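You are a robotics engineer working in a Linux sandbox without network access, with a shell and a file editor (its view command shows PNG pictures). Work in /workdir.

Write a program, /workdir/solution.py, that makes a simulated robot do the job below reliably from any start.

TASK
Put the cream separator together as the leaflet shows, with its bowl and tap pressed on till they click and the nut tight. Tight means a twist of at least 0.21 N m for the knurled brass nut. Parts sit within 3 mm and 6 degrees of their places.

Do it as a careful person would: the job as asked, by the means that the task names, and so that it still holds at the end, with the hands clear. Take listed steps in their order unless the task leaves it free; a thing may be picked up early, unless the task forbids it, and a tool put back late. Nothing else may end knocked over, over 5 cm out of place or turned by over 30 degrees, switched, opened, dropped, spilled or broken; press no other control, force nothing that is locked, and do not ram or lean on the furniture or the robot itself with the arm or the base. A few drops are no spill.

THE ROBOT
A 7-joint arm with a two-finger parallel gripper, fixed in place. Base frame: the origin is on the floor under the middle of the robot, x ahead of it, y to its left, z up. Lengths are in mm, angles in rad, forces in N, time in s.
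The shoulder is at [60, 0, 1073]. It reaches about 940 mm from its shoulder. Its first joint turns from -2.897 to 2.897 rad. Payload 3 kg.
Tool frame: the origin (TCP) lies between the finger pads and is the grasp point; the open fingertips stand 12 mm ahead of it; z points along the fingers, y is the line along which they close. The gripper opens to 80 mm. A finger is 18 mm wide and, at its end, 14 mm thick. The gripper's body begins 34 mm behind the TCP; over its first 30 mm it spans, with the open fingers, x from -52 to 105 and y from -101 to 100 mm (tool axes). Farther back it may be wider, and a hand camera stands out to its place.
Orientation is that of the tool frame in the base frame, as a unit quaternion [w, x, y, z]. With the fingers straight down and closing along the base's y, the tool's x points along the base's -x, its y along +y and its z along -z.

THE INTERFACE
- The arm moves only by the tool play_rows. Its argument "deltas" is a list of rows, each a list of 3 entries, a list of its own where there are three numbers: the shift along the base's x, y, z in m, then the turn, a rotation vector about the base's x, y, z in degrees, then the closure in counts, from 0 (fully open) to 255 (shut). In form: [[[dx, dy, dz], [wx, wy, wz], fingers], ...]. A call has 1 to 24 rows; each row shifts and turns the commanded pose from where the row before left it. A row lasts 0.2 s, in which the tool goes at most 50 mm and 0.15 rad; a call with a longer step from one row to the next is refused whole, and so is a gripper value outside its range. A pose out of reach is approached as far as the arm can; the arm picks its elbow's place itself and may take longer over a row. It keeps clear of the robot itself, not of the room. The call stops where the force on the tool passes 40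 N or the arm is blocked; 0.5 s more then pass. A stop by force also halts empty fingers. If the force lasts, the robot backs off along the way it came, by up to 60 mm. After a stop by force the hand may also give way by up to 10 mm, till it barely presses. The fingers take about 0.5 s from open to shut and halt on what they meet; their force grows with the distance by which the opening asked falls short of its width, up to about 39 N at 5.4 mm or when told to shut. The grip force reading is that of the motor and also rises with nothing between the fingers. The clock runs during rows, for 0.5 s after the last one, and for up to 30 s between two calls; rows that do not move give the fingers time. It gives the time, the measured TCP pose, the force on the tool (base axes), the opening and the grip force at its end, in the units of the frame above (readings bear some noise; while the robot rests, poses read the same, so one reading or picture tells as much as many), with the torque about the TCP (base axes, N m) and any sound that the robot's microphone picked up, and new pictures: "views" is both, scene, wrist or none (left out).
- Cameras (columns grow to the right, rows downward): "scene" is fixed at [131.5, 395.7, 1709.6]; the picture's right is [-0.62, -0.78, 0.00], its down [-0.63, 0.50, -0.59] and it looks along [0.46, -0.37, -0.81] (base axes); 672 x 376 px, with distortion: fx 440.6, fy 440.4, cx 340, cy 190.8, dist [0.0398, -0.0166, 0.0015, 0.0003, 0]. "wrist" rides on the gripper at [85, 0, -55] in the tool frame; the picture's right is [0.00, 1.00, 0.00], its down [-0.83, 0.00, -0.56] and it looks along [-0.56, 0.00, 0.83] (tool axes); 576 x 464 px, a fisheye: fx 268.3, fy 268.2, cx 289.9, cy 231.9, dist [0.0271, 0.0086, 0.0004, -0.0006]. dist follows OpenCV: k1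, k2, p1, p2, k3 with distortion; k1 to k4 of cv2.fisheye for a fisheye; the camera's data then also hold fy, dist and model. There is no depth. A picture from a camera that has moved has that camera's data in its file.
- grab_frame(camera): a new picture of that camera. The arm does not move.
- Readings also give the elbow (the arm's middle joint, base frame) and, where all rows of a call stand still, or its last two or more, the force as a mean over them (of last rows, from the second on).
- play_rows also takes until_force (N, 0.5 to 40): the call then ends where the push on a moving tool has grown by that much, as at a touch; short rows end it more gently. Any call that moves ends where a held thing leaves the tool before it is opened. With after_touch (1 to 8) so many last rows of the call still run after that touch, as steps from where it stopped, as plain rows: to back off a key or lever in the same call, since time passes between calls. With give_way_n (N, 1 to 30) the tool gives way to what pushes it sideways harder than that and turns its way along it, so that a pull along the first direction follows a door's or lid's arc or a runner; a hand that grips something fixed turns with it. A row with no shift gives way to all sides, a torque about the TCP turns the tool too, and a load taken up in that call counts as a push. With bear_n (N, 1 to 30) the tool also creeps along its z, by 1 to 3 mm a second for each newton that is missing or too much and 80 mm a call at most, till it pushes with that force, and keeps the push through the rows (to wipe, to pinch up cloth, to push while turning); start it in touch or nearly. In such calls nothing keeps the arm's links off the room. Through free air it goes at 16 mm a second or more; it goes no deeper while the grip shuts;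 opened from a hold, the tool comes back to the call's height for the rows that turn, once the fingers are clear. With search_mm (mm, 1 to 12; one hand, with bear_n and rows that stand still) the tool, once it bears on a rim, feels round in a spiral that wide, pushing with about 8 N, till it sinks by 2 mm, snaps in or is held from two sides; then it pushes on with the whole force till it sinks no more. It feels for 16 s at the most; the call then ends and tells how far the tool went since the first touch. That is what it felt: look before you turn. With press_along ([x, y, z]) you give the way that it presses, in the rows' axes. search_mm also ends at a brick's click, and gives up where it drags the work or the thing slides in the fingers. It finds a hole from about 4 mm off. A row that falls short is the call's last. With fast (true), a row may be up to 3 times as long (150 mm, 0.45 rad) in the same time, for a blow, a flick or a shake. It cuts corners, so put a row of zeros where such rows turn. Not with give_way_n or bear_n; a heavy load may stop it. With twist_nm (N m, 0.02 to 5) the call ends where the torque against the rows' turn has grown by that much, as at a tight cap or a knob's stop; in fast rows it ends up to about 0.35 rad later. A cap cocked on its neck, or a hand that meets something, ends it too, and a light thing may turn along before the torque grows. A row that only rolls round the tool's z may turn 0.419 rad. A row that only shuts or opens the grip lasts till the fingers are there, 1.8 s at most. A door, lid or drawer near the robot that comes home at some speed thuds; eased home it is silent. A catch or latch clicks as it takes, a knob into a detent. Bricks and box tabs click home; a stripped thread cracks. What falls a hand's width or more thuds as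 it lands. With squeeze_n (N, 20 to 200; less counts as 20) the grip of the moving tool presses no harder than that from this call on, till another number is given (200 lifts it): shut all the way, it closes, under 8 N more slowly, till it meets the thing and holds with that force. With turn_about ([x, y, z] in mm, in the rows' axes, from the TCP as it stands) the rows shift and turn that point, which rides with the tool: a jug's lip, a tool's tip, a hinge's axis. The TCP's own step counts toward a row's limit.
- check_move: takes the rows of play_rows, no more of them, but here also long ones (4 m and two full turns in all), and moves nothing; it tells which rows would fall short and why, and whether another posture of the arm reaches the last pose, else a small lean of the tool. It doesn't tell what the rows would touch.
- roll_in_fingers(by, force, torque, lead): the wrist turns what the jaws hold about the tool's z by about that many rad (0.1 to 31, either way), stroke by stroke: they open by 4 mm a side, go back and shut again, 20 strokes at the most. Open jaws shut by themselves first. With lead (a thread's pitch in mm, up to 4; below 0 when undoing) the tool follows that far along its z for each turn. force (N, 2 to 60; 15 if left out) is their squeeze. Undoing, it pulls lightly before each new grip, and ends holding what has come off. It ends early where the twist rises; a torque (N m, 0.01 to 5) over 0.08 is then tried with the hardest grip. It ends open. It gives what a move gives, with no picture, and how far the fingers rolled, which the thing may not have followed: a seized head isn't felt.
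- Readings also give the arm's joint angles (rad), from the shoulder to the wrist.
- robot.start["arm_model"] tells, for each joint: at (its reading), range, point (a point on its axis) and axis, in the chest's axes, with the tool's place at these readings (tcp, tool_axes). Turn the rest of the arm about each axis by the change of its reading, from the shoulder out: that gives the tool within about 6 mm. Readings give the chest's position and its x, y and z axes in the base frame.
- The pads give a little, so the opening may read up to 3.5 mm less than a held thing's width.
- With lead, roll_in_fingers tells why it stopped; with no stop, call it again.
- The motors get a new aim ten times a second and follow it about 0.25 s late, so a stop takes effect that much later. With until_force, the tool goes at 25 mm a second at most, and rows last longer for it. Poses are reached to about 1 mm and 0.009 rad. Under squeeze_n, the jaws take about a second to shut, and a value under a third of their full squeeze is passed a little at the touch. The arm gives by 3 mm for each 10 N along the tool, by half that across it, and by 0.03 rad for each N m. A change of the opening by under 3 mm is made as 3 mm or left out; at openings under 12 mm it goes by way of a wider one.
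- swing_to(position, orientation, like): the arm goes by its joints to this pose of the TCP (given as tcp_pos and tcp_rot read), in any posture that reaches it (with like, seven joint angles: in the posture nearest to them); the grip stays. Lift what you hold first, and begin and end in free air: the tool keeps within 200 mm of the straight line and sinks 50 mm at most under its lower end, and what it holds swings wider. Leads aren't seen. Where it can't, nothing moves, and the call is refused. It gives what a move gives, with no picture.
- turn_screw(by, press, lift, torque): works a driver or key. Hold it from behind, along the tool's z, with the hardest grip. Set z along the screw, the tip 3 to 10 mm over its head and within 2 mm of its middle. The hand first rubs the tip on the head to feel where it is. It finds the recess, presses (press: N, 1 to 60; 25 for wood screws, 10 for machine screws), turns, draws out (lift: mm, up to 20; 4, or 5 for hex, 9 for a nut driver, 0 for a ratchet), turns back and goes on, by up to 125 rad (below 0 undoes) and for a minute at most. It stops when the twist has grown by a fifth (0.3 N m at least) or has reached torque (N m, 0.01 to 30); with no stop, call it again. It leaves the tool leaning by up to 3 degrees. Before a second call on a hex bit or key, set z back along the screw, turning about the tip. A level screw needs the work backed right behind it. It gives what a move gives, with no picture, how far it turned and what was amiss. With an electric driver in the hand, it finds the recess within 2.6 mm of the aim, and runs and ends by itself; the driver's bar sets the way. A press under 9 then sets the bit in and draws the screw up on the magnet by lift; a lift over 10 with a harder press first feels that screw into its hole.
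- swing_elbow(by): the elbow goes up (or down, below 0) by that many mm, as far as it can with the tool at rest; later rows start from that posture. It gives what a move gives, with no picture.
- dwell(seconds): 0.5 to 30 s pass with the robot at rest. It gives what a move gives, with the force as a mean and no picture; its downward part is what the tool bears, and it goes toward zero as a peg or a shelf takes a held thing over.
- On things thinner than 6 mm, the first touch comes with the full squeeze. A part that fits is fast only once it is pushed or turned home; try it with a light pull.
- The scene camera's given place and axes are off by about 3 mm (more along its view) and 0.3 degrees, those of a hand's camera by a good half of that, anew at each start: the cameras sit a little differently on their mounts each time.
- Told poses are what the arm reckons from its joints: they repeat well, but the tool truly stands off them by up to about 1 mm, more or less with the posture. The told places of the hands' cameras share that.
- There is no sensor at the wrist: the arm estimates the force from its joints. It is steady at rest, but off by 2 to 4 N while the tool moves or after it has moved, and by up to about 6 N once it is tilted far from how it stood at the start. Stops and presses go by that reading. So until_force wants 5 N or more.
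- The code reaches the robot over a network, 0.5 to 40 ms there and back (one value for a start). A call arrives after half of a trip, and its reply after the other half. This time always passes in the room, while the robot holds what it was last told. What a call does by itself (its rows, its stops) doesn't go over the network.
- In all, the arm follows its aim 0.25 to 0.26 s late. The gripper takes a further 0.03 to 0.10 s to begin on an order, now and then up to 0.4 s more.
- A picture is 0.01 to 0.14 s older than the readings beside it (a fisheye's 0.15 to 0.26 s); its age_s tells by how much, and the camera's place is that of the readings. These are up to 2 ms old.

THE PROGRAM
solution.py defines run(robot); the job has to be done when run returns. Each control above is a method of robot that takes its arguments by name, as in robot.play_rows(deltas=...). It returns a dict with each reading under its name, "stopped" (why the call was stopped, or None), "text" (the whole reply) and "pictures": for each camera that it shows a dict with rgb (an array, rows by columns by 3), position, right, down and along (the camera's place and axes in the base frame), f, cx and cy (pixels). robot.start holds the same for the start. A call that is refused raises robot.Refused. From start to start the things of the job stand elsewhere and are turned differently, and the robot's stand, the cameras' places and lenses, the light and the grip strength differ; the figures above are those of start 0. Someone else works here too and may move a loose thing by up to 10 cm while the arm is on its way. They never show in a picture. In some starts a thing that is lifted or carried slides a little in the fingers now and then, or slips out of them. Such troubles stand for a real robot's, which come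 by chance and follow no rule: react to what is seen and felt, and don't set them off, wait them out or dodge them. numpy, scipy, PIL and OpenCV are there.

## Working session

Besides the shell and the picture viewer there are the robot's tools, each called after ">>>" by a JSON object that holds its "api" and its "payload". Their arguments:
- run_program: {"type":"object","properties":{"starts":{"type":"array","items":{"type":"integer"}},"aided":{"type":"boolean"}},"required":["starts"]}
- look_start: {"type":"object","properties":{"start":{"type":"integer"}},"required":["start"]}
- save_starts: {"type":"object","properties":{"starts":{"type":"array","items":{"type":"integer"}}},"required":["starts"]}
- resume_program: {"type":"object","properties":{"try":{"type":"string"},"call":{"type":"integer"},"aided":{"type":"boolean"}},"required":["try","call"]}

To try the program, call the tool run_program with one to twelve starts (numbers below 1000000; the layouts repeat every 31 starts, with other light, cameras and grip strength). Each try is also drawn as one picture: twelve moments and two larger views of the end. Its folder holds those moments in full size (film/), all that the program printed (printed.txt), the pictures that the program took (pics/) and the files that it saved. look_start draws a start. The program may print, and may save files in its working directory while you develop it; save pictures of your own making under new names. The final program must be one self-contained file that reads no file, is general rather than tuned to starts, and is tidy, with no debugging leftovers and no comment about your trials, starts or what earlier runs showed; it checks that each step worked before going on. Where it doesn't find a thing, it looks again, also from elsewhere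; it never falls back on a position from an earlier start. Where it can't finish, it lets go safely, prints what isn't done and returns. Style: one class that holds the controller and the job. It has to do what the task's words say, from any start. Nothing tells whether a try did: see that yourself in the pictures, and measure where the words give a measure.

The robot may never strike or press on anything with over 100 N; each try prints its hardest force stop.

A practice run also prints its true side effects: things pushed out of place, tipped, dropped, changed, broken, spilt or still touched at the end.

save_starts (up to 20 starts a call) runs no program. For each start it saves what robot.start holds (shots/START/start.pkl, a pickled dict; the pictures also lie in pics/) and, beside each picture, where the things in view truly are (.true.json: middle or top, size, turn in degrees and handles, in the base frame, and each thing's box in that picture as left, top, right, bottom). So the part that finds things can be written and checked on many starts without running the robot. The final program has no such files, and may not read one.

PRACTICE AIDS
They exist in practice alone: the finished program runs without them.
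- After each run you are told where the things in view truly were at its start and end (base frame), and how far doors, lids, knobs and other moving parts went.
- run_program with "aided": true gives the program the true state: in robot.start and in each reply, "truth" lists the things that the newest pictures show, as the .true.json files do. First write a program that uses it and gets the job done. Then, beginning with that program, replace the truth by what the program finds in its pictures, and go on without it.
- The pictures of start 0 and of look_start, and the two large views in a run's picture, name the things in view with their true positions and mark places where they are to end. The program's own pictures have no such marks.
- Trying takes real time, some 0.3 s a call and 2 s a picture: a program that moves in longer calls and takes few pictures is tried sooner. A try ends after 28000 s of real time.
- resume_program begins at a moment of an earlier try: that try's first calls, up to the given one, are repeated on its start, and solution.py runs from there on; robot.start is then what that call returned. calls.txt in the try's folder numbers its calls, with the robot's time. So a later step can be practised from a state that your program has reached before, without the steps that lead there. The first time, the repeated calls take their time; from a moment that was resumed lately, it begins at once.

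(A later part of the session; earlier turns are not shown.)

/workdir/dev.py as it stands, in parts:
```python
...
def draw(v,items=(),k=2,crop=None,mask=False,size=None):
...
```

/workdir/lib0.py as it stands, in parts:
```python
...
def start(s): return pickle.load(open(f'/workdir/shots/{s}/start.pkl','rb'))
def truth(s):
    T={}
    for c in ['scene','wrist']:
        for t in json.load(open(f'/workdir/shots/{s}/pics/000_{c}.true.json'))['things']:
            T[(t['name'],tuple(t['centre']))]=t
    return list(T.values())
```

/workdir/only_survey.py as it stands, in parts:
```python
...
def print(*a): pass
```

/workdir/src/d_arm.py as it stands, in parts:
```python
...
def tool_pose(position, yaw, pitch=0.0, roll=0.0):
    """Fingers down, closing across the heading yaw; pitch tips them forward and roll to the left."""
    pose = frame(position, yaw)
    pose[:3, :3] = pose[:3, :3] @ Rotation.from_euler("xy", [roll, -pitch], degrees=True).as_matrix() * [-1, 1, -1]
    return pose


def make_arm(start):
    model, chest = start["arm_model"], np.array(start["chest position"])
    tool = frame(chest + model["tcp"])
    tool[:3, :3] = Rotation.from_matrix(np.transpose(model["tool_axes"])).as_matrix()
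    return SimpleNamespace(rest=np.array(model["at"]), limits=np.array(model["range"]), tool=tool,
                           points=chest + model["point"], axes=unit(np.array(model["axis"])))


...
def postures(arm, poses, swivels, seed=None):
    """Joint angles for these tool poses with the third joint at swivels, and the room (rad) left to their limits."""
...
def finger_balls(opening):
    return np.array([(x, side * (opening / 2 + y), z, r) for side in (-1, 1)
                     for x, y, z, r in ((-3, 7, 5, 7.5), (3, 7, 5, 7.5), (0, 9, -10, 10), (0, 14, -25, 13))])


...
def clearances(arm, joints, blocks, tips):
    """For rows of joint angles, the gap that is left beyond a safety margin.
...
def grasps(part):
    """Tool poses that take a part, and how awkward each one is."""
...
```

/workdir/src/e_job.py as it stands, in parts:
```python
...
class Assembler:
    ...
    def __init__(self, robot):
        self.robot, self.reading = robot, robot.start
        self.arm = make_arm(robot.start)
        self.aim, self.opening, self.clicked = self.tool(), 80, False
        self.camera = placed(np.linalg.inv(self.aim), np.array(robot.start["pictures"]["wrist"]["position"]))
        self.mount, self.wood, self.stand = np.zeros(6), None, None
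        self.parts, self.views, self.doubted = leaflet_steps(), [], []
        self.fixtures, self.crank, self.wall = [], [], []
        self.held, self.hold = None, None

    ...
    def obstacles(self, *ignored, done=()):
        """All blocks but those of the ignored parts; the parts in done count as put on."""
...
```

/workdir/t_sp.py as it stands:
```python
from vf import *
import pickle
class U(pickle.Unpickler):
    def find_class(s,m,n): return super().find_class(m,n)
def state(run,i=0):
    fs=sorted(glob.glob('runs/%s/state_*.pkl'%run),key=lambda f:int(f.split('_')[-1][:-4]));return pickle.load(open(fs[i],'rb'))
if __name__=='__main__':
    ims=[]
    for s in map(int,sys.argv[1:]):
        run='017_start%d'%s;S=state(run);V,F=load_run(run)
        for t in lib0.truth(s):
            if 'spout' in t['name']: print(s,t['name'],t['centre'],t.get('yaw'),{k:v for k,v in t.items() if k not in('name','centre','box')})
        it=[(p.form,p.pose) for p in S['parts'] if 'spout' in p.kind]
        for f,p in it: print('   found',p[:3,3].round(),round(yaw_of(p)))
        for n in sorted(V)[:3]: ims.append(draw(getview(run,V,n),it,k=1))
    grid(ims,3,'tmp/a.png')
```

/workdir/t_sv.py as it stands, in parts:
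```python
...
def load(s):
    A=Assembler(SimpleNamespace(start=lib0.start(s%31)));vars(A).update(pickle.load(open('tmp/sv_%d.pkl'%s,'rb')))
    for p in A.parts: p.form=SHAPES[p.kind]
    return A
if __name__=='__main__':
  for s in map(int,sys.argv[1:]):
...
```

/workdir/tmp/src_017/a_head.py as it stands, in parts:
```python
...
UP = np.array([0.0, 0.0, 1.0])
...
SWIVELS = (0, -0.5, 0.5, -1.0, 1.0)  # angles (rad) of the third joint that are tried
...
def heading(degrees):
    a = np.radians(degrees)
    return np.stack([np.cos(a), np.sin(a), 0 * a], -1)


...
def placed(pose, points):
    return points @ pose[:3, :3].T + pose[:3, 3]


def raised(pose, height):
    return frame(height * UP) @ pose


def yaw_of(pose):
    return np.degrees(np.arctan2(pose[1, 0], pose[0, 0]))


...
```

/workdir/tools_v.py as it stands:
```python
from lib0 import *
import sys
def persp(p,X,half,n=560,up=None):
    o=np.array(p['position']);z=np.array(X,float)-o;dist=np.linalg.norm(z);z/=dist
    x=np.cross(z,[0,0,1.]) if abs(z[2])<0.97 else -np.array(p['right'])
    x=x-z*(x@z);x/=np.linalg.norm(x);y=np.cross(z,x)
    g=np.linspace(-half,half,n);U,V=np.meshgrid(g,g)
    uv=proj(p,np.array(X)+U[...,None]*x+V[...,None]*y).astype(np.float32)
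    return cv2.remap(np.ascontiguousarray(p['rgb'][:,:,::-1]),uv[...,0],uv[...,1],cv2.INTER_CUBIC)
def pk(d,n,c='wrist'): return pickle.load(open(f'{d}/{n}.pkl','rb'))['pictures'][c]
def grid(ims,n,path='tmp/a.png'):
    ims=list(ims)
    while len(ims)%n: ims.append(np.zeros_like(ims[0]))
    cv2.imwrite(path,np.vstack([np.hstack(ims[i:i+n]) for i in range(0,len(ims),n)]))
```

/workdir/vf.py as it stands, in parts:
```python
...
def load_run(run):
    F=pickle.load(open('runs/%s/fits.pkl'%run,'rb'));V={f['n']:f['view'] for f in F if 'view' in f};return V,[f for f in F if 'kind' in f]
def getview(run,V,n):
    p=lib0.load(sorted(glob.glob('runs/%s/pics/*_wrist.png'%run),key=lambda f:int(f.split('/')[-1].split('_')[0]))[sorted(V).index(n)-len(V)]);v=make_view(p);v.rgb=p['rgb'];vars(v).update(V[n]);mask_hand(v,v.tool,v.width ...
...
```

```bash
cd /workdir && cat > t_why.py <<'E'
from t_sv import *
def why(A,p,done=(),n=8):
    poses,costs=grasps(p);blocks=A.obstacles(p,done=done);tips=finger_balls(p.opening)
    names={id(b):'fix%d'%i for i,b in enumerate(A.fixtures)};names.update({id(b):'crank' for b in A.crank});names[id(A.wall[0])]='wall'
    rows=[]
    for sw in SWIVELS:
        S=np.full(len(poses),float(sw));j,room=postures(A.arm,poses,S);r2=postures(A.arm,raised(poses,p.rise),S)[1]
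        G=np.array([clearances(A.arm,j,[b],tips) for b in blocks]+[clearances(A.arm,j,[],tips)-1e-3])
        for i in range(len(poses)):
            k=G[:,i].argmin();nm='table' if k==len(blocks) else names.get(id(blocks[k]),'part@%s'%placed(np.linalg.inv(A.stand),np.linalg.inv(blocks[k].inverse)[:3,3]).round())
            rows.append((min(room[i],r2[i])>0.02,G[k,i],'yaw %.0f tilt %.0f sw %.1f room %.2f/%.2f gap %.0f %s q%s'%(np.degrees(np.arctan2(-poses[i][0,1],poses[i][1,1])),np.degrees(np.arcsin(-poses[i][2,0])),sw,room[i],r2[i],G[k,i],nm,j[i].round(2).tolist())))
    rows.sort(key=lambda r:(not r[0],-r[1]))
    print(p.kind,p.pose[:3,3].round(),round(yaw_of(p.pose)),'reachable',sum(r[0] for r in rows),'of',len(rows),'fixtures',[placed(np.linalg.inv(A.stand),np.linalg.inv(b.inverse)[:3,3]).round().tolist() for b in A.fixtures[:-2]])
    for r in rows[:n]: print('  ',r[2])
if __name__=='__main__':
  for a in sys.argv[1:]:
    s,k=a.split(':');A=load(int(s));p=[p for p in A.parts if p.kind.startswith(k)][0]
    if os.environ.get('SL'): p.slant=int(os.environ['SL'])
    i=[q is p for q in A.parts].index(True);print(s,end=' ');why(A,p,() if k=='float' else A.parts[:i],4)
E
python3 t_why.py 13:float 20:float 23:float 20:base 21:tap 14:blue 19:yellow; echo; SL=72 python3 t_why.py 13:float 20:float 20:base 21:tap; python3 -c "
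from dev import *
print(make_arm(lib0.start(0)).limits)"
```

```text
13 float [761. 473. 740.] 45 reachable 108 of 840 fixtures [[331.0, 483.0, 110.0], [357.0, -13.0, 103.0]]
   yaw -135 tilt -24 sw 0.0 room 0.19/0.19 gap -16 fix3 q[0.59, 1.28, 0.0, 0.94, 0.16, 0.52, -3.46]
   yaw -135 tilt -24 sw 0.5 room 0.31/0.41 gap -18 fix3 q[0.31, 1.35, 0.5, 0.91, -0.59, 0.58, -3.15]
   yaw -150 tilt -24 sw 0.0 room 0.35/0.45 gap -19 crank q[0.6, 1.27, 0.0, 0.95, -0.06, 0.5, -3.02]
   yaw -150 tilt -24 sw -1.0 room 0.19/0.16 gap -19 crank q[1.05, 1.54, -1.0, 0.87, 1.29, 0.77, -3.46]
20 float [705. 538. 740.] 45 reachable 124 of 840 fixtures [[326.0, 470.0, 110.0], [357.0, -14.0, 103.0]]
   yaw -150 tilt -24 sw 1.0 room 0.21/0.32 gap -19 crank q[0.23, 1.51, 1.0, 0.91, -1.43, 0.82, -2.47]
   yaw -150 tilt -24 sw -0.5 room 0.37/0.45 gap -19 crank q[0.99, 1.32, -0.5, 0.97, 0.62, 0.55, -3.19]
   yaw -150 tilt -24 sw -1.0 room 0.21/0.28 gap -19 crank q[1.19, 1.52, -1.0, 0.92, 1.25, 0.75, -3.35]
   yaw -150 tilt -24 sw 0.0 room 0.40/0.49 gap -19 crank q[0.7, 1.24, 0.0, 1.0, -0.15, 0.49, -2.85]
23 float [761. 453. 740.] 45 reachable 129 of 840 fixtures [[325.0, 482.0, 110.0], [362.0, 97.0, 103.0]]
   yaw -150 tilt -12 sw 0.0 room 0.04/0.19 gap 1 crank q[0.58, 1.4, 0.0, 0.64, -0.01, 0.9, -3.08]
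   yaw -150 tilt -24 sw -1.0 room 0.10/0.09 gap -16 fix3 q[1.09, 1.5, -1.0, 0.97, 1.34, 0.76, -3.55]
   yaw -150 tilt -24 sw -0.5 room 0.24/0.25 gap -16 fix3 q[0.88, 1.3, -0.5, 1.02, 0.73, 0.54, -3.41]
   yaw -165 tilt -24 sw -0.5 room 0.41/0.50 gap -17 crank q[0.89, 1.3, -0.5, 1.01, 0.52, 0.54, -2.97]
20 base [504. 767. 740.] 45 reachable 27 of 840 fixtures [[326.0, 470.0, 110.0], [357.0, -14.0, 103.0]]
   yaw -135 tilt -36 sw 0.0 room 0.13/0.30 gap -3 part@[ 64. 301.  54.] q[1.05, 1.38, 0.0, 0.73, -0.36, 0.45, -2.59]
   yaw -135 tilt -36 sw -0.5 room 0.13/0.29 gap -3 part@[ 64. 301.  54.] q[1.28, 1.43, -0.5, 0.73, 0.41, 0.45, -2.9]
   yaw -135 tilt -36 sw 0.5 room 0.07/0.24 gap -3 part@[ 64. 301.  54.] q[0.85, 1.45, 0.5, 0.67, -1.01, 0.57, -2.42]
   yaw -135 tilt -36 sw 1.0 room 0.04/0.21 gap -3 part@[ 64. 301.  54.] q[0.73, 1.58, 1.0, 0.64, -1.54, 0.72, -2.38]
21 tap [421. 826. 740.] 45 reachable 0 of 840 fixtures [[328.0, 483.0, 110.0], [377.0, -18.0, 103.0]]
   yaw 60 tilt -12 sw 0.0 room -1.00/-1.00 gap 115 wall q[1.26, 1.06, 0.0, 0.6, 1.85, 6.14, -1.69]
   yaw -120 tilt 12 sw 0.0 room -1.00/-1.00 gap 112 wall q[1.26, 1.06, 0.0, 0.6, 1.84, 6.14, -4.83]
   yaw 60 tilt 24 sw -1.0 room -1.00/-1.00 gap 96 fix1 q[1.5, 1.36, -1.0, 0.9, 1.21, 0.8, -0.17]
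   yaw -120 tilt -24 sw -1.0 room -1.00/-1.00 gap 91 fix1 q[1.5, 1.36, -1.0, 0.9, 1.21, 0.8, -3.31]
14 blue spout [305.  48. 740.] 3 reachable 1 of 110 fixtures [[326.0, 492.0, 110.0], [377.0, 66.0, 103.0]]
   yaw 135 tilt 0 sw 0.0 room 0.06/0.02 gap 3 fix3 q[0.3, 0.2, 0.0, 2.98, 0.0, -0.04, -2.06]
   yaw -75 tilt 0 sw -0.5 room -1.00/-0.23 gap 68 part@[-180. -320.   13.] q[0.32, 0.19, -0.5, 2.94, -2.12, -0.09, 3.26]
   yaw 75 tilt 0 sw -0.5 room -1.00/-0.21 gap 68 table q[0.48, 0.2, -0.5, 2.92, -2.09, -0.1, 0.76]
   yaw 75 tilt 0 sw 0.5 room -1.00/-0.21 gap 67 table q[0.17, 0.2, 0.5, 2.92, 2.09, -0.1, -2.74]
19 yellow spout [322. -79. 740.] 87 reachable 15 of 110 fixtures [[329.0, 486.0, 110.0], [377.0, -85.0, 103.0]]
   yaw 15 tilt 0 sw 0.0 room 0.09/0.04 gap 25 part@[  29. -371.   46.] q[-0.46, 0.22, 0.0, 2.95, 0.0, -0.03, -0.72]
   yaw -45 tilt 0 sw 0.0 room 0.08/0.04 gap -6 part@[  29. -371.   46.] q[-0.12, 0.22, 0.0, 2.96, 0.0, -0.04, 0.66]
   yaw -120 tilt 0 sw 0.0 room 0.15/0.11 gap -27 part@[  29. -371.   46.] q[-0.33, 0.24, 0.0, 2.89, 0.0, 0.01, 1.76]
   yaw -120 tilt 0 sw -1.0 room 0.30/0.13 gap -27 part@[  29. -371.   46.] q[1.01, 0.58, -1.0, 2.74, 1.45, 0.49, 0.75]

13 float [761. 473. 740.] 45 reachable 267 of 1560 fixtures [[331.0, 483.0, 110.0], [357.0, -13.0, 103.0]]
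   yaw -135 tilt -24 sw 0.0 room 0.19/0.19 gap -16 fix3 q[0.59, 1.28, 0.0, 0.94, 0.16, 0.52, -3.46]
   yaw -135 tilt -24 sw 0.5 room 0.31/0.41 gap -18 fix3 q[0.31, 1.35, 0.5, 0.91, -0.59, 0.58, -3.15]
   yaw -150 tilt -24 sw 0.0 room 0.35/0.45 gap -19 crank q[0.6, 1.27, 0.0, 0.95, -0.06, 0.5, -3.02]
   yaw -150 tilt -24 sw -1.0 room 0.19/0.16 gap -19 crank q[1.05, 1.54, -1.0, 0.87, 1.29, 0.77, -3.46]
20 float [705. 538. 740.] 45 reachable 283 of 1560 fixtures [[326.0, 470.0, 110.0], [357.0, -14.0, 103.0]]
   yaw -150 tilt -24 sw 1.0 room 0.21/0.32 gap -19 crank q[0.23, 1.51, 1.0, 0.91, -1.43, 0.82, -2.47]
   yaw -150 tilt -24 sw -0.5 room 0.37/0.45 gap -19 crank q[0.99, 1.32, -0.5, 0.97, 0.62, 0.55, -3.19]
   yaw -150 tilt -24 sw -1.0 room 0.21/0.28 gap -19 crank q[1.19, 1.52, -1.0, 0.92, 1.25, 0.75, -3.35]
   yaw -150 tilt -24 sw 0.0 room 0.40/0.49 gap -19 crank q[0.7, 1.24, 0.0, 1.0, -0.15, 0.49, -2.85]
20 base [504. 767. 740.] 45 reachable 106 of 1560 fixtures [[326.0, 470.0, 110.0], [357.0, -14.0, 103.0]]
   yaw -135 tilt -36 sw 0.0 room 0.13/0.30 gap -3 part@[ 64. 301.  54.] q[1.05, 1.38, 0.0, 0.73, -0.36, 0.45, -2.59]
   yaw -135 tilt -36 sw -0.5 room 0.13/0.29 gap -3 part@[ 64. 301.  54.] q[1.28, 1.43, -0.5, 0.73, 0.41, 0.45, -2.9]
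   yaw -135 tilt -36 sw 0.5 room 0.07/0.24 gap -3 part@[ 64. 301.  54.] q[0.85, 1.45, 0.5, 0.67, -1.01, 0.57, -2.42]
   yaw -135 tilt -36 sw 1.0 room 0.04/0.21 gap -3 part@[ 64. 301.  54.] q[0.73, 1.58, 1.0, 0.64, -1.54, 0.72, -2.38]
21 tap [421. 826. 740.] 45 reachable 87 of 1560 fixtures [[328.0, 483.0, 110.0], [377.0, -18.0, 103.0]]
   yaw -135 tilt -72 sw -0.5 room 0.06/0.22 gap 44 part@[202. 387.  11.] q[1.33, 1.43, -0.5, 0.66, -1.53, 0.23, -0.99]
   yaw -135 tilt -72 sw 0.0 room 0.09/0.25 gap 43 part@[-77. 226.  28.] q[1.15, 1.37, 0.0, 0.69, -1.97, 0.38, -1.02]
   yaw 90 tilt 48 sw -0.5 room 0.05/0.20 gap 43 table q[1.33, 1.43, -0.5, 0.65, 1.39, 0.56, -1.16]
   yaw 90 tilt 48 sw 1.0 room 0.11/0.25 gap 43 table q[0.76, 1.58, 1.0, 0.71, -0.76, 0.4, -0.46]
[[-2.86234  2.86234]
 [-1.72788  1.72788]
 [-2.86234  2.86234]
 [ 0.10472  3.03687]
 [-2.86234  2.86234]
 [-0.57596  3.12414]
 [-3.64774  2.07694]]
```

```bash
cd /workdir && cat > t_opt.py <<'E'
from t_sv import *
def opt(A,p,done,R,opening,P=72):
    blocks=A.obstacles(p,done=done);tips=finger_balls(opening);rng=np.random.default_rng(0)
    X=rng.uniform([0,-P,-R,-1.2,-1],[360,P,R,1.2,1],(3000,5));w=np.array([15,8,6,.3,0])
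    for it in range(5):
        X=np.clip(X,[-999,-P,-R,-1.4,-1],[999,P,R,1.4,1])
        poses=np.array([tool_pose(p.pose[:3,3]+p.wall*heading(y-90*np.sign(s))+(p.tip+12*np.cos(np.radians(a))+10*np.sin(np.radians(abs(a))))*UP,y,a,r) for y,a,r,_,s in X])
        j,room=postures(A.arm,poses,X[:,3]);room=np.minimum(room,postures(A.arm,raised(poses,p.rise),X[:,3])[1])
        g=np.full(len(X),-99.);ok=room>0.03
        if p.wall: ok&=heading(X[:,0]-90*np.sign(X[:,4]))@p.pose[:3,0]<0.9
        g[ok]=clearances(A.arm,j[ok],blocks,tips)
        sc=np.minimum(g,20)-0.1*np.abs(X[:,1])-0.2*np.abs(X[:,2])+40*np.minimum(room,0.2);o=np.argsort(-sc)[:20];b=o[0];res='gap %.0f room %.2f X %s q %s'%(g[b],room[b],X[b,:4].round(1).tolist(),j[b].round(2).tolist())
        X=np.vstack([X[o],np.repeat(X[o],30,0)+w*rng.standard_normal((600,5))]);w=w*.55
    return res
for a in sys.argv[1:]:
    s,k,o=a.split(':');A=load(int(s));p=[p for p in A.parts if p.kind.startswith(k)][0];i=[q is p for q in A.parts].index(True)
    for R in (0,8,16): print(a,R,opt(A,p,() if k=='float' else A.parts[:i],R,int(o),12 if p.wall else 72),flush=True)
E
(python3 t_opt.py 13:float:20 20:float:20 23:float:20 20:base:30 > tmp/o1 2>&1 & python3 t_opt.py 21:tap:40 14:blue:9 19:yellow:9 11:float:20 >tmp/o2 2>&1; wait); cat tmp/o1 tmp/o2
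```

```text
13:float:20 0 gap -7 room 0.20 X [223.9, -19.1, 0.0, 0.2] q [0.51, 1.34, 0.16, 0.8, -0.12, 0.68, -3.31]
13:float:20 8 gap -2 room 0.15 X [214.5, -18.9, -8.0, -0.3] q [0.7, 1.37, -0.27, 0.75, 0.57, 0.75, -3.45]
13:float:20 16 gap -1 room 0.15 X [213.3, -18.8, -8.5, -0.3] q [0.7, 1.37, -0.27, 0.75, 0.56, 0.75, -3.43]
20:float:20 0 gap -10 room 0.20 X [209.4, -16.9, 0.0, -0.0] q [0.71, 1.32, -0.03, 0.8, -0.05, 0.73, -2.91]
20:float:20 8 gap -6 room 0.20 X [216.1, -17.7, 7.4, -0.3] q [0.86, 1.35, -0.3, 0.8, 0.16, 0.73, -3.02]
20:float:20 16 gap -6 room 0.20 X [224.2, -16.7, 9.8, 0.0] q [0.69, 1.32, 0.04, 0.8, -0.29, 0.73, -3.0]
23:float:20 0 gap -2 room 0.20 X [209.2, -14.7, 0.0, 0.0] q [0.57, 1.32, 0.0, 0.8, -0.03, 0.77, -3.06]
23:float:20 8 gap 3 room 0.18 X [203.3, -13.3, -8.0, 0.2] q [0.46, 1.34, 0.22, 0.78, -0.13, 0.79, -3.0]
23:float:20 16 gap 7 room 0.15 X [200.4, -11.9, -13.2, -0.1] q [0.57, 1.34, -0.05, 0.75, 0.32, 0.82, -3.15]
20:base:30 0 gap 3 room 0.07 X [32.1, 38.2, 0.0, -0.5] q [1.26, 1.45, -0.47, 0.67, 0.04, 0.52, 0.73]
20:base:30 8 gap 2 room 0.08 X [32.6, 39.1, -0.6, -0.4] q [1.24, 1.44, -0.41, 0.68, -0.07, 0.5, 0.78]
20:base:30 16 gap 2 room 0.08 X [212.0, -38.6, -0.0, -0.5] q [1.27, 1.46, -0.5, 0.68, 0.08, 0.51, -2.42]
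21:tap:40 0 gap 29 room 0.20 X [247.3, -43.3, 0.0, 0.0] q [1.14, 1.33, 0.04, 0.8, -0.04, 0.25, -3.15]
21:tap:40 8 gap 52 room 0.20 X [64.0, 43.5, -0.1, -0.1] q [1.23, 1.34, -0.13, 0.8, 0.14, 0.25, 0.01]
21:tap:40 16 gap 29 room 0.20 X [246.8, -43.3, -0.1, 0.0] q [1.13, 1.33, 0.04, 0.8, -0.06, 0.25, -3.13]
14:blue:9 0 gap 23 room 0.14 X [186.8, -12.0, 0.0, -0.1] q [0.39, 0.24, -0.08, 2.75, -2.71, 0.05, -0.23]
14:blue:9 8 gap 22 room 0.20 X [51.1, 11.5, -6.7, 0.1] q [0.0, 0.27, 0.13, 2.68, 2.65, 0.04, -3.4]
14:blue:9 16 gap 24 room 0.20 X [50.6, 10.8, -6.9, 0.1] q [0.08, 0.27, 0.07, 2.68, 2.64, 0.03, -3.37]
19:yellow:9 0 gap 45 room 0.17 X [-12.2, 12.0, 0.0, 0.1] q [-0.49, 0.28, 0.1, 2.68, 2.66, 0.03, -2.84]
19:yellow:9 8 gap 44 room 0.20 X [7.2, 12.0, -3.5, 0.1] q [-0.43, 0.29, 0.09, 2.65, 2.54, 0.02, -3.0]
19:yellow:9 16 gap 39 room 0.20 X [12.6, 12.0, -4.2, 0.0] q [-0.34, 0.29, 0.04, 2.67, 2.41, 0.04, -2.92]
11:float:20 0 gap 19 room 0.20 X [38.7, 16.7, 0.0, -0.5] q [0.69, 1.38, -0.52, 0.8, 0.75, 0.81, -0.5]
11:float:20 8 gap 20 room 0.21 X [54.7, 16.8, -2.4, -0.2] q [0.52, 1.32, -0.15, 0.81, 0.35, 0.76, -0.67]
11:float:20 16 gap 20 room 0.20 X [70.1, 20.5, -2.5, -0.1] q [0.49, 1.32, -0.14, 0.8, 0.49, 0.78, -1.05]
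```

```bash
cd /workdir && awk '/install nut/{f=1} f' runs/017_start8/log.txt | cut -c1-150 | sed -n '8,34p'; python3 - <<'E'
from vf import *
V,F=load_run('017_start8');ns=[n for n in sorted(V) if n>183];print(ns)
ims=[draw(getview('017_start8',V,n),crop=((194,594,750),70),size=500) for n in ns[1:4]]
grid(ims,3,'tmp/a.png')
print([t for t in lib0.truth(13) if 'holder' in t['name']])
E
```

```text
   178 275.4 play_1 [293.5, 642.9, 798.6] F[-0.8, 0.4, 2.3] Tz0.14 w46.5 g0 q[1.23, 0.78, -0.01, 1.65, 0.02, 0.72, -0.36] 
 fit ['nut']  n178 0.72 at [293.4 643.1 740. ] d [-0.6  0.4  0. ] rot [0. 0. 0.] tilt 0.0
take nut
   179 278.0 play_10 [293.0, 643.1, 753.7] F[-0.4, -0.7, 1.0] Tz-0.06 w46.5 g0 q[1.23, 0.87, -0.01, 1.61, 0.01, 0.66, -0.35] 
   180 278.9 play_1 [292.9, 642.9, 753.4] F[0.1, -0.5, 1.1] Tz-0.07 w25.4 g39 q[1.23, 0.87, -0.01, 1.61, 0.01, 0.66, -0.35] 
   181 280.1 play_3 [292.8, 642.7, 799.8] F[-0.4, -0.9, -0.5] Tz-0.07 w25.4 g38 q[1.23, 0.78, -0.0, 1.65, 0.0, 0.72, -0.35] 
   182 280.8 play_1 [292.7, 642.8, 799.5] F[-0.4, -1.0, -0.4] Tz-0.08 w25.4 g38 q[1.23, 0.78, -0.0, 1.65, 0.0, 0.72, -0.35] 
 fit ['nut'] held n182 0.70 at [292.9 643.2 785.5] d [ 0.1  0.3 -0.6] rot [-0.   0.2 -0. ] tilt 0.2
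 fit ['nut'] held n182 0.71 at [292.8 643.2 785.5] d [ 0.2  0.3 -0.6] rot [-0.   0.4 -0. ] tilt 0.4
seat nut
   183 282.6 play_5 [292.3, 642.2, 958.3] F[-0.3, 0.1, 2.2] Tz0.08 w0.0 g28 q[1.24, 0.52, -0.02, 1.63, 0.01, 0.99, -0.35] heard: thud; stopped in row 
!! seat: LookupError('the arm was stopped on its way')
   184 283.3 play_1 [292.1, 642.2, 988.4] F[0.3, -0.1, -0.6] Tz-0.09 w0.0 g28 q[1.23, 0.48, -0.01, 1.61, 0.01, 1.05, -0.35] 
   185 284.0 play_1 [292.2, 642.2, 988.4] F[0.3, -0.1, -0.2] Tz-0.08 w0.0 g29 q[1.23, 0.48, -0.01, 1.61, 0.01, 1.05, -0.35] 
 fit ['nut'] held n185 0.05 at [292.1 642.2 969.3] d [-0.3  0.2 -5.1] rot [0. 0. 0.] tilt 0.2
 fit ['nut'] held n185 0.05 at [292.5 641.7 971.6] d [-0.9 -0.1 -2.9] rot [-0.  -0.3 -0. ] tilt 0.1
   186 284.8 play_1 [291.7, 642.3, 1017.9] F[0.3, -0.1, 0.1] Tz0.06 w0.0 g28 q[1.23, 0.46, -0.01, 1.57, 0.0, 1.11, -0.35] 
   187 285.7 play_1 [292.0, 642.6, 1018.2] F[0.5, 0.3, 0.6] Tz0.08 w39.9 g0 q[1.23, 0.46, -0.01, 1.57, 0.0, 1.11, -0.35] 
find_parts 
   188 287.7 swing [171.3, 454.3, 1080.1] F[-0.1, 0.5, 0.7] Tz0.01 w39.9 g0 q[1.26, -0.25, 0.06, 2.32, 0.02, 1.07, -0.02] 
   189 288.4 play_1 [171.3, 454.3, 1080.0] F[-0.1, 0.6, 0.7] Tz0.00 w39.9 g0 q[1.26, -0.24, 0.06, 2.32, 0.02, 1.07, -0.02] 
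   190 291.0 swing [532.8, 119.9, 1079.7] F[-0.2, 0.2, 0.7] Tz-0.01 w39.9 g0 q[0.25, -0.18, -0.0, 2.26, 0.0, 1.07, -0.0] 
   191 291.7 play_1 [532.5, 120.2, 1079.8] F[-0.1, -0.8, 1.4] Tz0.06 w39.9 g0 q[0.25, -0.18, 0.0, 2.26, -0.0, 1.07, 0.0] 
   192 293.4 swing [373.1, 305.5, 1079.7] F[0.5, -0.8, 0.4] Tz-0.05 w39.9 g0 q[0.77, -0.34, 0.0, 2.41, 0.0, 1.07, 0.0] 
   193 294.1 play_1 [373.3, 305.4, 1079.8] F[0.7, -1.1, 0.5] Tz-0.05 w39.9 g0 q[0.77, -0.34, 0.0, 2.41, 0.0, 1.07, 0.0] 
pick nut
   194 296.4 play_1 [373.3, 305.4, 1079.8] F[0.7, -1.2, 0.5] Tz-0.06 w45.9 g0 q[0.77, -0.34, 0.0, 2.41, 0.0, 1.07, 0.0] 
[185, 189, 191, 193, 198, 200, 202, 207, 209, 211, 216, 218, 220, 225, 227, 229]
[{'name': 'disc holder', 'centre': [342.0, 532.0, 768.0], 'size': [260.0, 164.0, 57.0], 'yaw': -39.0, 'tilt': 0, 'foot_top_z': [740.0, 797.0], 'box': [250, 197, 408, 330]}]
```

View /workdir/tmp/a.png

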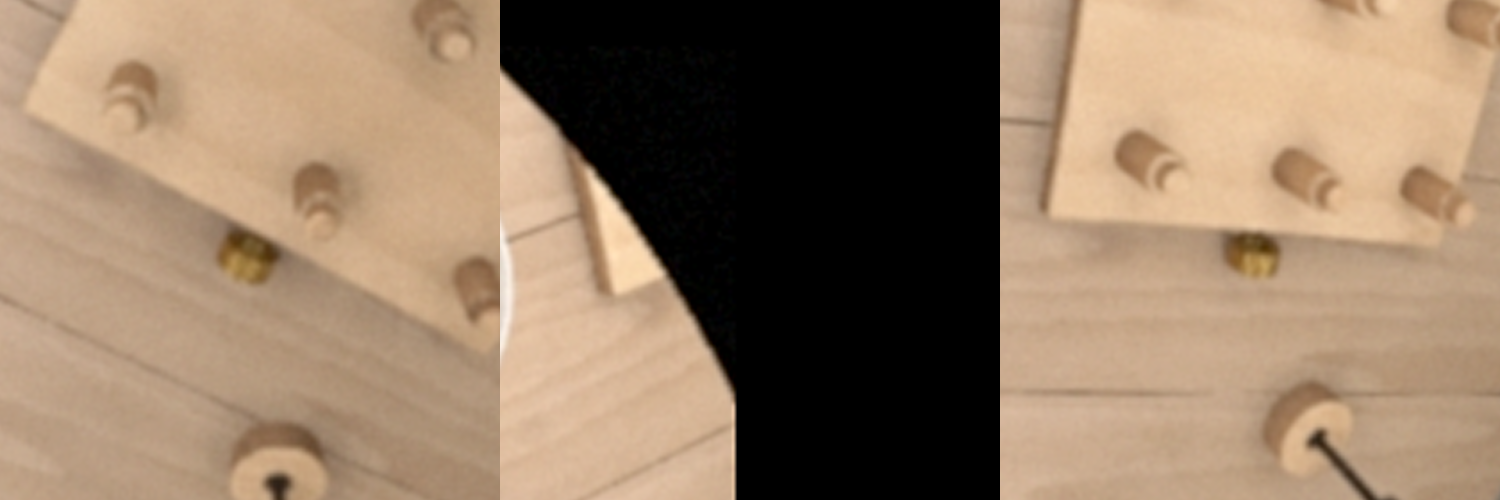

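```bash
cd /workdir && awk '/install nut/{f=1} f' runs/017_start15/log.txt | cut -c1-330 | sed -n '14,28p'; sed -n '/^def step/,/^# Places/p' src/b_shapes.py >/dev/null; grep -h "route gaps" runs/017_start{14,15,17,18,19,21,22}/log.txt | sort | uniq -c | sort -k5n | head -20
```

```text
   196 312.4 play_3 [443.6, 298.0, 802.6] F[0.4, 0.2, -1.0] Tz-0.15 w26.9 g37 q[0.32, 0.5, 0.4, 2.15, -0.52, 0.96, -3.34] 
   197 313.1 play_1 [443.8, 298.1, 802.5] F[0.4, 0.3, -0.9] Tz-0.15 w26.9 g37 q[0.32, 0.5, 0.4, 2.15, -0.52, 0.96, -3.34] 
 fit ['nut'] held n197 0.86 at [443.  298.  783.9] d [ 0.6 -0.6 -1.5] rot [-0.   0.2 -0. ] tilt 0.1
 fit ['nut'] held n197 0.90 at [442.5 296.6 783.6] d [ 2.1 -0.7 -1.8] rot [-0.2  0.2 -0. ] tilt 0.3
set_aside nut
   198 314.6 play_3 [443.5, 298.1, 892.9] F[-2.9, -2.1, -0.6] Tz-0.03 w26.9 g37 q[0.27, 0.3, 0.48, 2.16, -0.4, 1.11, -3.44] 
   199 317.4 swing [558.3, 438.2, 892.7] F[-1.9, 0.2, 1.3] Tz0.01 w26.9 g37 q[0.6, 0.57, 0.04, 1.75, 0.53, 0.89, -1.9] 
   200 318.6 play_3 [558.5, 438.4, 799.5] F[-2.0, 0.0, -0.3] Tz-0.14 w26.9 g37 q[0.58, 0.75, 0.08, 1.72, 0.56, 0.76, -1.97] 
   201 321.7 play_12 [558.3, 438.2, 757.2] F[-2.2, -0.4, 0.6] Tz-0.10 w26.9 g37 q[0.57, 0.84, 0.1, 1.69, 0.56, 0.7, -1.99] stopped in row 12: touch
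release nut
   202 322.7 play_1 [558.3, 438.2, 757.2] F[-2.0, 0.0, 0.2] Tz-0.11 w45.9 g0 q[0.57, 0.84, 0.1, 1.69, 0.56, 0.7, -1.99] 
   203 323.8 play_3 [557.7, 438.2, 802.8] F[-1.4, -2.3, -0.8] Tz-0.09 w45.9 g0 q[0.56, 0.74, 0.1, 1.73, 0.54, 0.74, -1.95] 
pick nut
   204 324.5 play_1 [557.6, 438.4, 802.6] F[-1.2, -2.2, -0.8] Tz-0.09 w45.9 g0 q[0.56, 0.74, 0.1, 1.73, 0.54, 0.75, -1.95] 
 grasp nut cost 0 tilt 0 q [0.72, 0.82, 0.0, 1.71, -0.0, 0.61, -1.9]
      1  route gaps [ 5. 20. 21.]
      1  route gaps [ 40. 190. -29.]
      1  route gaps [-30. 200.  20.]
```

```bash
cd /workdir && awk '/install nut/{f=1} f' runs/017_start15/log.txt | cut -c1-420 | sed -n '40,54p'; for r in runs/017_start{14,16,18,19,21,22}; do awk '/lower nut/{f=1} /tighten/{f=0} f' $r/log.txt | tail -2 | cut -c1-100; done
```

```text
seat nut
   212 335.4 play_5 [558.6, 440.9, 982.6] F[-2.0, -0.8, -0.1] Tz-0.05 w25.3 g37 q[0.68, 0.44, 0.05, 1.7, -0.03, 1.01, -1.88] 
   213 337.4 swing [478.8, 196.3, 981.7] F[-2.0, -1.2, 0.7] Tz-0.12 w25.3 g37 q[0.48, -0.13, -0.04, 2.47, -0.01, 0.8, -2.0] 
   214 338.1 play_1 [479.0, 197.1, 952.3] F[-0.4, -0.6, -0.1] Tz-0.14 w25.3 g37 q[0.48, -0.07, -0.04, 2.49, -0.0, 0.72, -2.0] 
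lower nut
   215 339.1 play_2 [479.0, 196.8, 940.6] F[-2.5, -0.2, 1.4] Tz-0.05 w25.3 g36 q[0.48, -0.05, -0.04, 2.5, -0.0, 0.69, -2.0] 
   216 339.9 play_1 [479.0, 196.7, 940.8] F[-2.5, -0.2, 1.4] Tz-0.05 w25.3 g37 q[0.48, -0.05, -0.04, 2.5, -0.0, 0.69, -2.0] 
 fit ['nut'] held n216 0.67 at [479.8 197.6 926.4] d [-0.1 -0.2  0. ] rot [ 0.   0.1 -0. ] tilt 0.1
 fit ['nut'] held n216 0.67 at [479.9 197.4 926.5] d [-0.3 -0.2  0.2] rot [ 0.1  0.3 -0. ] tilt 0.2
   217 340.7 play_1 [477.9, 197.4, 939.7] F[-2.1, -0.5, 1.1] Tz-0.01 w25.3 g37 q[0.48, -0.04, -0.04, 2.5, -0.0, 0.68, -2.0] 
   218 342.1 play_4 [478.1, 197.2, 931.5] F[-2.9, -0.9, 2.8] Tz-0.03 w25.3 g37 q[0.48, -0.03, -0.04, 2.51, -0.0, 0.66, -2.0] stopped in row 4: touch
   219 343.1 play_2 [480.4, 198.8, 929.7] F[3.9, 3.3, -0.2] Tz-0.02 w25.3 g37 q[0.48, -0.02, -0.04, 2.51, -0.0, 0.65, -2.0] stops so far: 1, the hardest at 40 N; stopped in row 2: the force on the tool passed its limit at 40 N (the readings are from after the stop); the commanded pose is now the measured one
tighten 
   220 405.1 roll_ [480.0, 199.4, 927.1] F[-2.1, 0.9, 2.4] Tz-0.05 w39.4 g0 q[0.25, -0.01, 0.19, 2.5, -0.01, 0.65, 1.68] stops so far: 1, the hardest at 40 N; fingers rolled: 19.373; strokes: 7
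   221 464.2 roll_ [480.0, 200.0, 922.5] F[-2.2, 0.3, 2.3] Tz-0.06 w39.6 g0 q[0.23, 0.0, 0.22, 2.5, -0.03, 0.64, 1.0] stops so far: 1, the hardest at 40 N; fingers rolled: 14.992; strokes: 6
   186 284.7 play_1 [479.9, 199.1, 939.8] F[0.3, 1.4, -0.3] Tz-0.08 w25.2 g39 q[0.43, -0.04, 0.01, 2
   187 286.2 play_4 [480.3, 199.9, 929.4] F[-1.1, 1.1, -0.2] Tz-0.05 w25.2 g39 q[0.43, -0.01, 0.01, 
   189 292.5 play_1 [411.3, 479.5, 941.1] F[-0.3, 0.9, -0.3] Tz-0.01 w25.3 g37 q[0.9, 0.29, 0.04, 2.
   190 294.0 play_4 [411.2, 480.3, 930.1] F[0.1, 0.8, 0.6] Tz-0.01 w25.3 g36 q[0.9, 0.31, 0.04, 2.04
   192 298.3 play_1 [480.5, 198.3, 940.4] F[0.8, -1.9, 1.9] Tz0.07 w26.7 g32 q[0.49, -0.04, -0.05, 2
   193 299.8 play_4 [480.4, 199.9, 930.0] F[0.9, -2.5, 1.0] Tz0.01 w26.5 g31 q[0.49, -0.02, -0.05, 2
   209 344.5 play_1 [480.0, 299.0, 940.9] F[0.0, -2.7, 1.4] Tz0.15 w27.0 g32 q[0.56, 0.09, 0.06, 2.3
   210 346.0 play_4 [480.3, 300.0, 930.0] F[0.7, -1.5, 3.2] Tz0.11 w27.0 g32 q[0.56, 0.12, 0.06, 2.3
   187 300.3 play_1 [551.5, 408.6, 940.9] F[-1.4, 0.4, 1.7] Tz0.03 w25.3 g35 q[0.66, 0.42, 0.04, 1.8
   188 301.8 play_4 [551.6, 410.1, 930.0] F[-0.3, 0.1, 1.6] Tz-0.05 w25.3 g36 q[0.66, 0.44, 0.04, 1.
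   186 290.9 play_1 [410.6, 479.4, 940.7] F[-1.9, -1.8, 3.5] Tz0.03 w25.4 g34 q[0.9, 0.3, 0.04, 2.03
   187 292.4 play_4 [410.6, 480.0, 929.9] F[0.0, 1.0, 2.8] Tz0.14 w25.4 g34 q[0.89, 0.31, 0.05, 2.04
```

```bash
cd /workdir && cat > t_ax.py <<'E'
from t_sp import *
import re
for run in sorted(glob.glob('runs/01[47]_start*')):
    run=run[5:];L=open('runs/%s/log.txt'%run).read()
    if 'roll_' not in L: continue
    S=state(run,-1);V,F=load_run(run);st=S['stand'][:2,3]
    P={}
    for p in S['parts']:
        if p.seated: P[p.kind]=p.pose[:3,3]-[*st,740+p.seat]
    t=np.array(eval(re.findall(r'roll_ (\[.*?\])',L)[-1]))[:2]
    print(run,st.round(1),' '.join('%s%s'%(k[:4],P[k].round(1)) for k in ('base','red disc','hood','nut') if k in P),'tcp',(t-st).round(1))
E
python3 t_ax.py
```

```text
014_start0 [ 730.1 -100.2] base[-0.8 -0.2 -0.3] red [-0.2 -0.  -1.3] hood[-0.1  0.1 -0.2] nut[ 0.2 -0.2 -1.1] tcp [-0.4 -0.1]
014_start1 [657.4 304. ] base[-0.8 -0.7 -0.3] red [-0.9  0.2 -1.4] hood[-0.4 -0.2  0.1] nut[ 0.2 -0.1 -1.1] tcp [ 0.3 -0.3]
014_start11 [621.7 410.5] base[-0.1 -0.4 -0.5] red [ 0.4 -0.3 -0.8] hood[ 0.1 -0.1 -0.6] nut[ 0.5  0.2 -1.5] tcp [0.7 0.3]
014_start12 [410.  481.1] base[ 0.2 -0.9 -0.4] red [ 0.   0.1 -1.1] hood[ 0.4 -0.4 -0.5] nut[ 1.  -0.  -1.2] tcp [-0.5  0.1]
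014_start2 [551.5 268.7] base[-0.7 -0.5 -0.3] red [-0.2  0.4 -1.1] hood[-0.3 -0.  -0.4] nut[-0.  -0.  -0.8] tcp [-0.6  0.1]
014_start3 [551.7 268.1] base[-0.5 -0.6 -0.5] red [-0.2 -0.7 -1.4] hood[ 0.   0.3 -0.6] nut[ 0.2 -0.  -1.4] tcp [ 0.2 -0.3]
014_start4 [622.7 268. ] base[-0.5 -0.8 -0.4] red [-0.2 -0.  -1.4] hood[-0.  -0.3 -0.4] nut[ 0.1 -0.1 -1. ] tcp [ 0.6 -0.4]
014_start5 [480.6 410.2] base[-0.1 -0.8 -0.4] red [ 0.2 -0.2 -1.3] hood[ 0.1 -0.3 -0.6] nut[ 0.3  0.3 -1.4] tcp [ 0.  -0.1]
014_start6 [530.  149.9] base[-0.6 -1.  -1. ] red [ 0.  -0.1 -1.5] hood[ 0.  -0.4 -0.9] nut[ 0.7 -0.3 -1.6] tcp [0.  0.2]
014_start7 [586.  445.8] base[-0.6 -0.8 -1.2] red [-0.3 -0.1 -1.3] hood[-0.6 -0.4 -0.4] nut[-0.2  0.2 -0.8] tcp [0.4 0.5]
014_start9 [410.1 480.5] base[-0.2 -0.8 -0.6] red [-0.5 -0.  -1.2] hood[-0.2 -0.2 -0.3] nut[ 0.2  0.2 -0.8] tcp [0.3 0. ]
017_start14 [479.5 200. ] base[-0.7 -0.5 -0.1] red [-0.7 -0.5  0. ] hood[-0.3 -0.5  0.1] nut[ 0.1  0.4 -0.2] tcp [0.2 0.2]
017_start15 [479.2 198.4] base[ 0.1 -0.8 -0.3] red [ 0.5 -0.6 -0.4] hood[ 0.2 -0.4 -0. ] nut[-0.3  0.6 -0.6] tcp [0.7 1.6]
017_start16 [410.6 480.5] base[ 0.  -0.6  0.1] red [-0.  -0.2 -0. ] hood[ 0.3 -0.1  0. ] nut[ 0.4 -0.  -0.2] tcp [ 0.7 -0.5]
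017_start17 [ 679.2 -200.8] base[-0.9  0.1  0.1] red [-0.2  0.1  0.1] hood[0.  0.5 0.4] tcp [0.1 0.3]
017_start18 [480.3 199.6] base[-0.4 -0.9 -0.1] red [-0.1 -0.5  0.2] hood[0.3 0.3 0.2] nut[-0.1  0.1 -0. ] tcp [0.  0.1]
017_start19 [480.2 299.7] base[-0.5 -0.6  0. ] red [-0.3 -0.2 -0.3] hood[-0.1 -0.5 -0.2] nut[-0.3  0.  -0.1] tcp [0.  0.8]
017_start21 [551.6 409.7] base[-0.5 -0.7 -0.2] red [-0.  -0.1  0. ] hood[-0.3 -0.1 -0.3] nut[ 0.1  0.2 -0.2] tcp [-0.2  0.4]
017_start22 [410.6 480. ] base[-0.2 -0.9  0. ] red [ 0.4  0.  -0. ] hood[ 0.  -0.5 -0. ] nut[0.1 0.  0.1] tcp [-0.2 -0.2]
```

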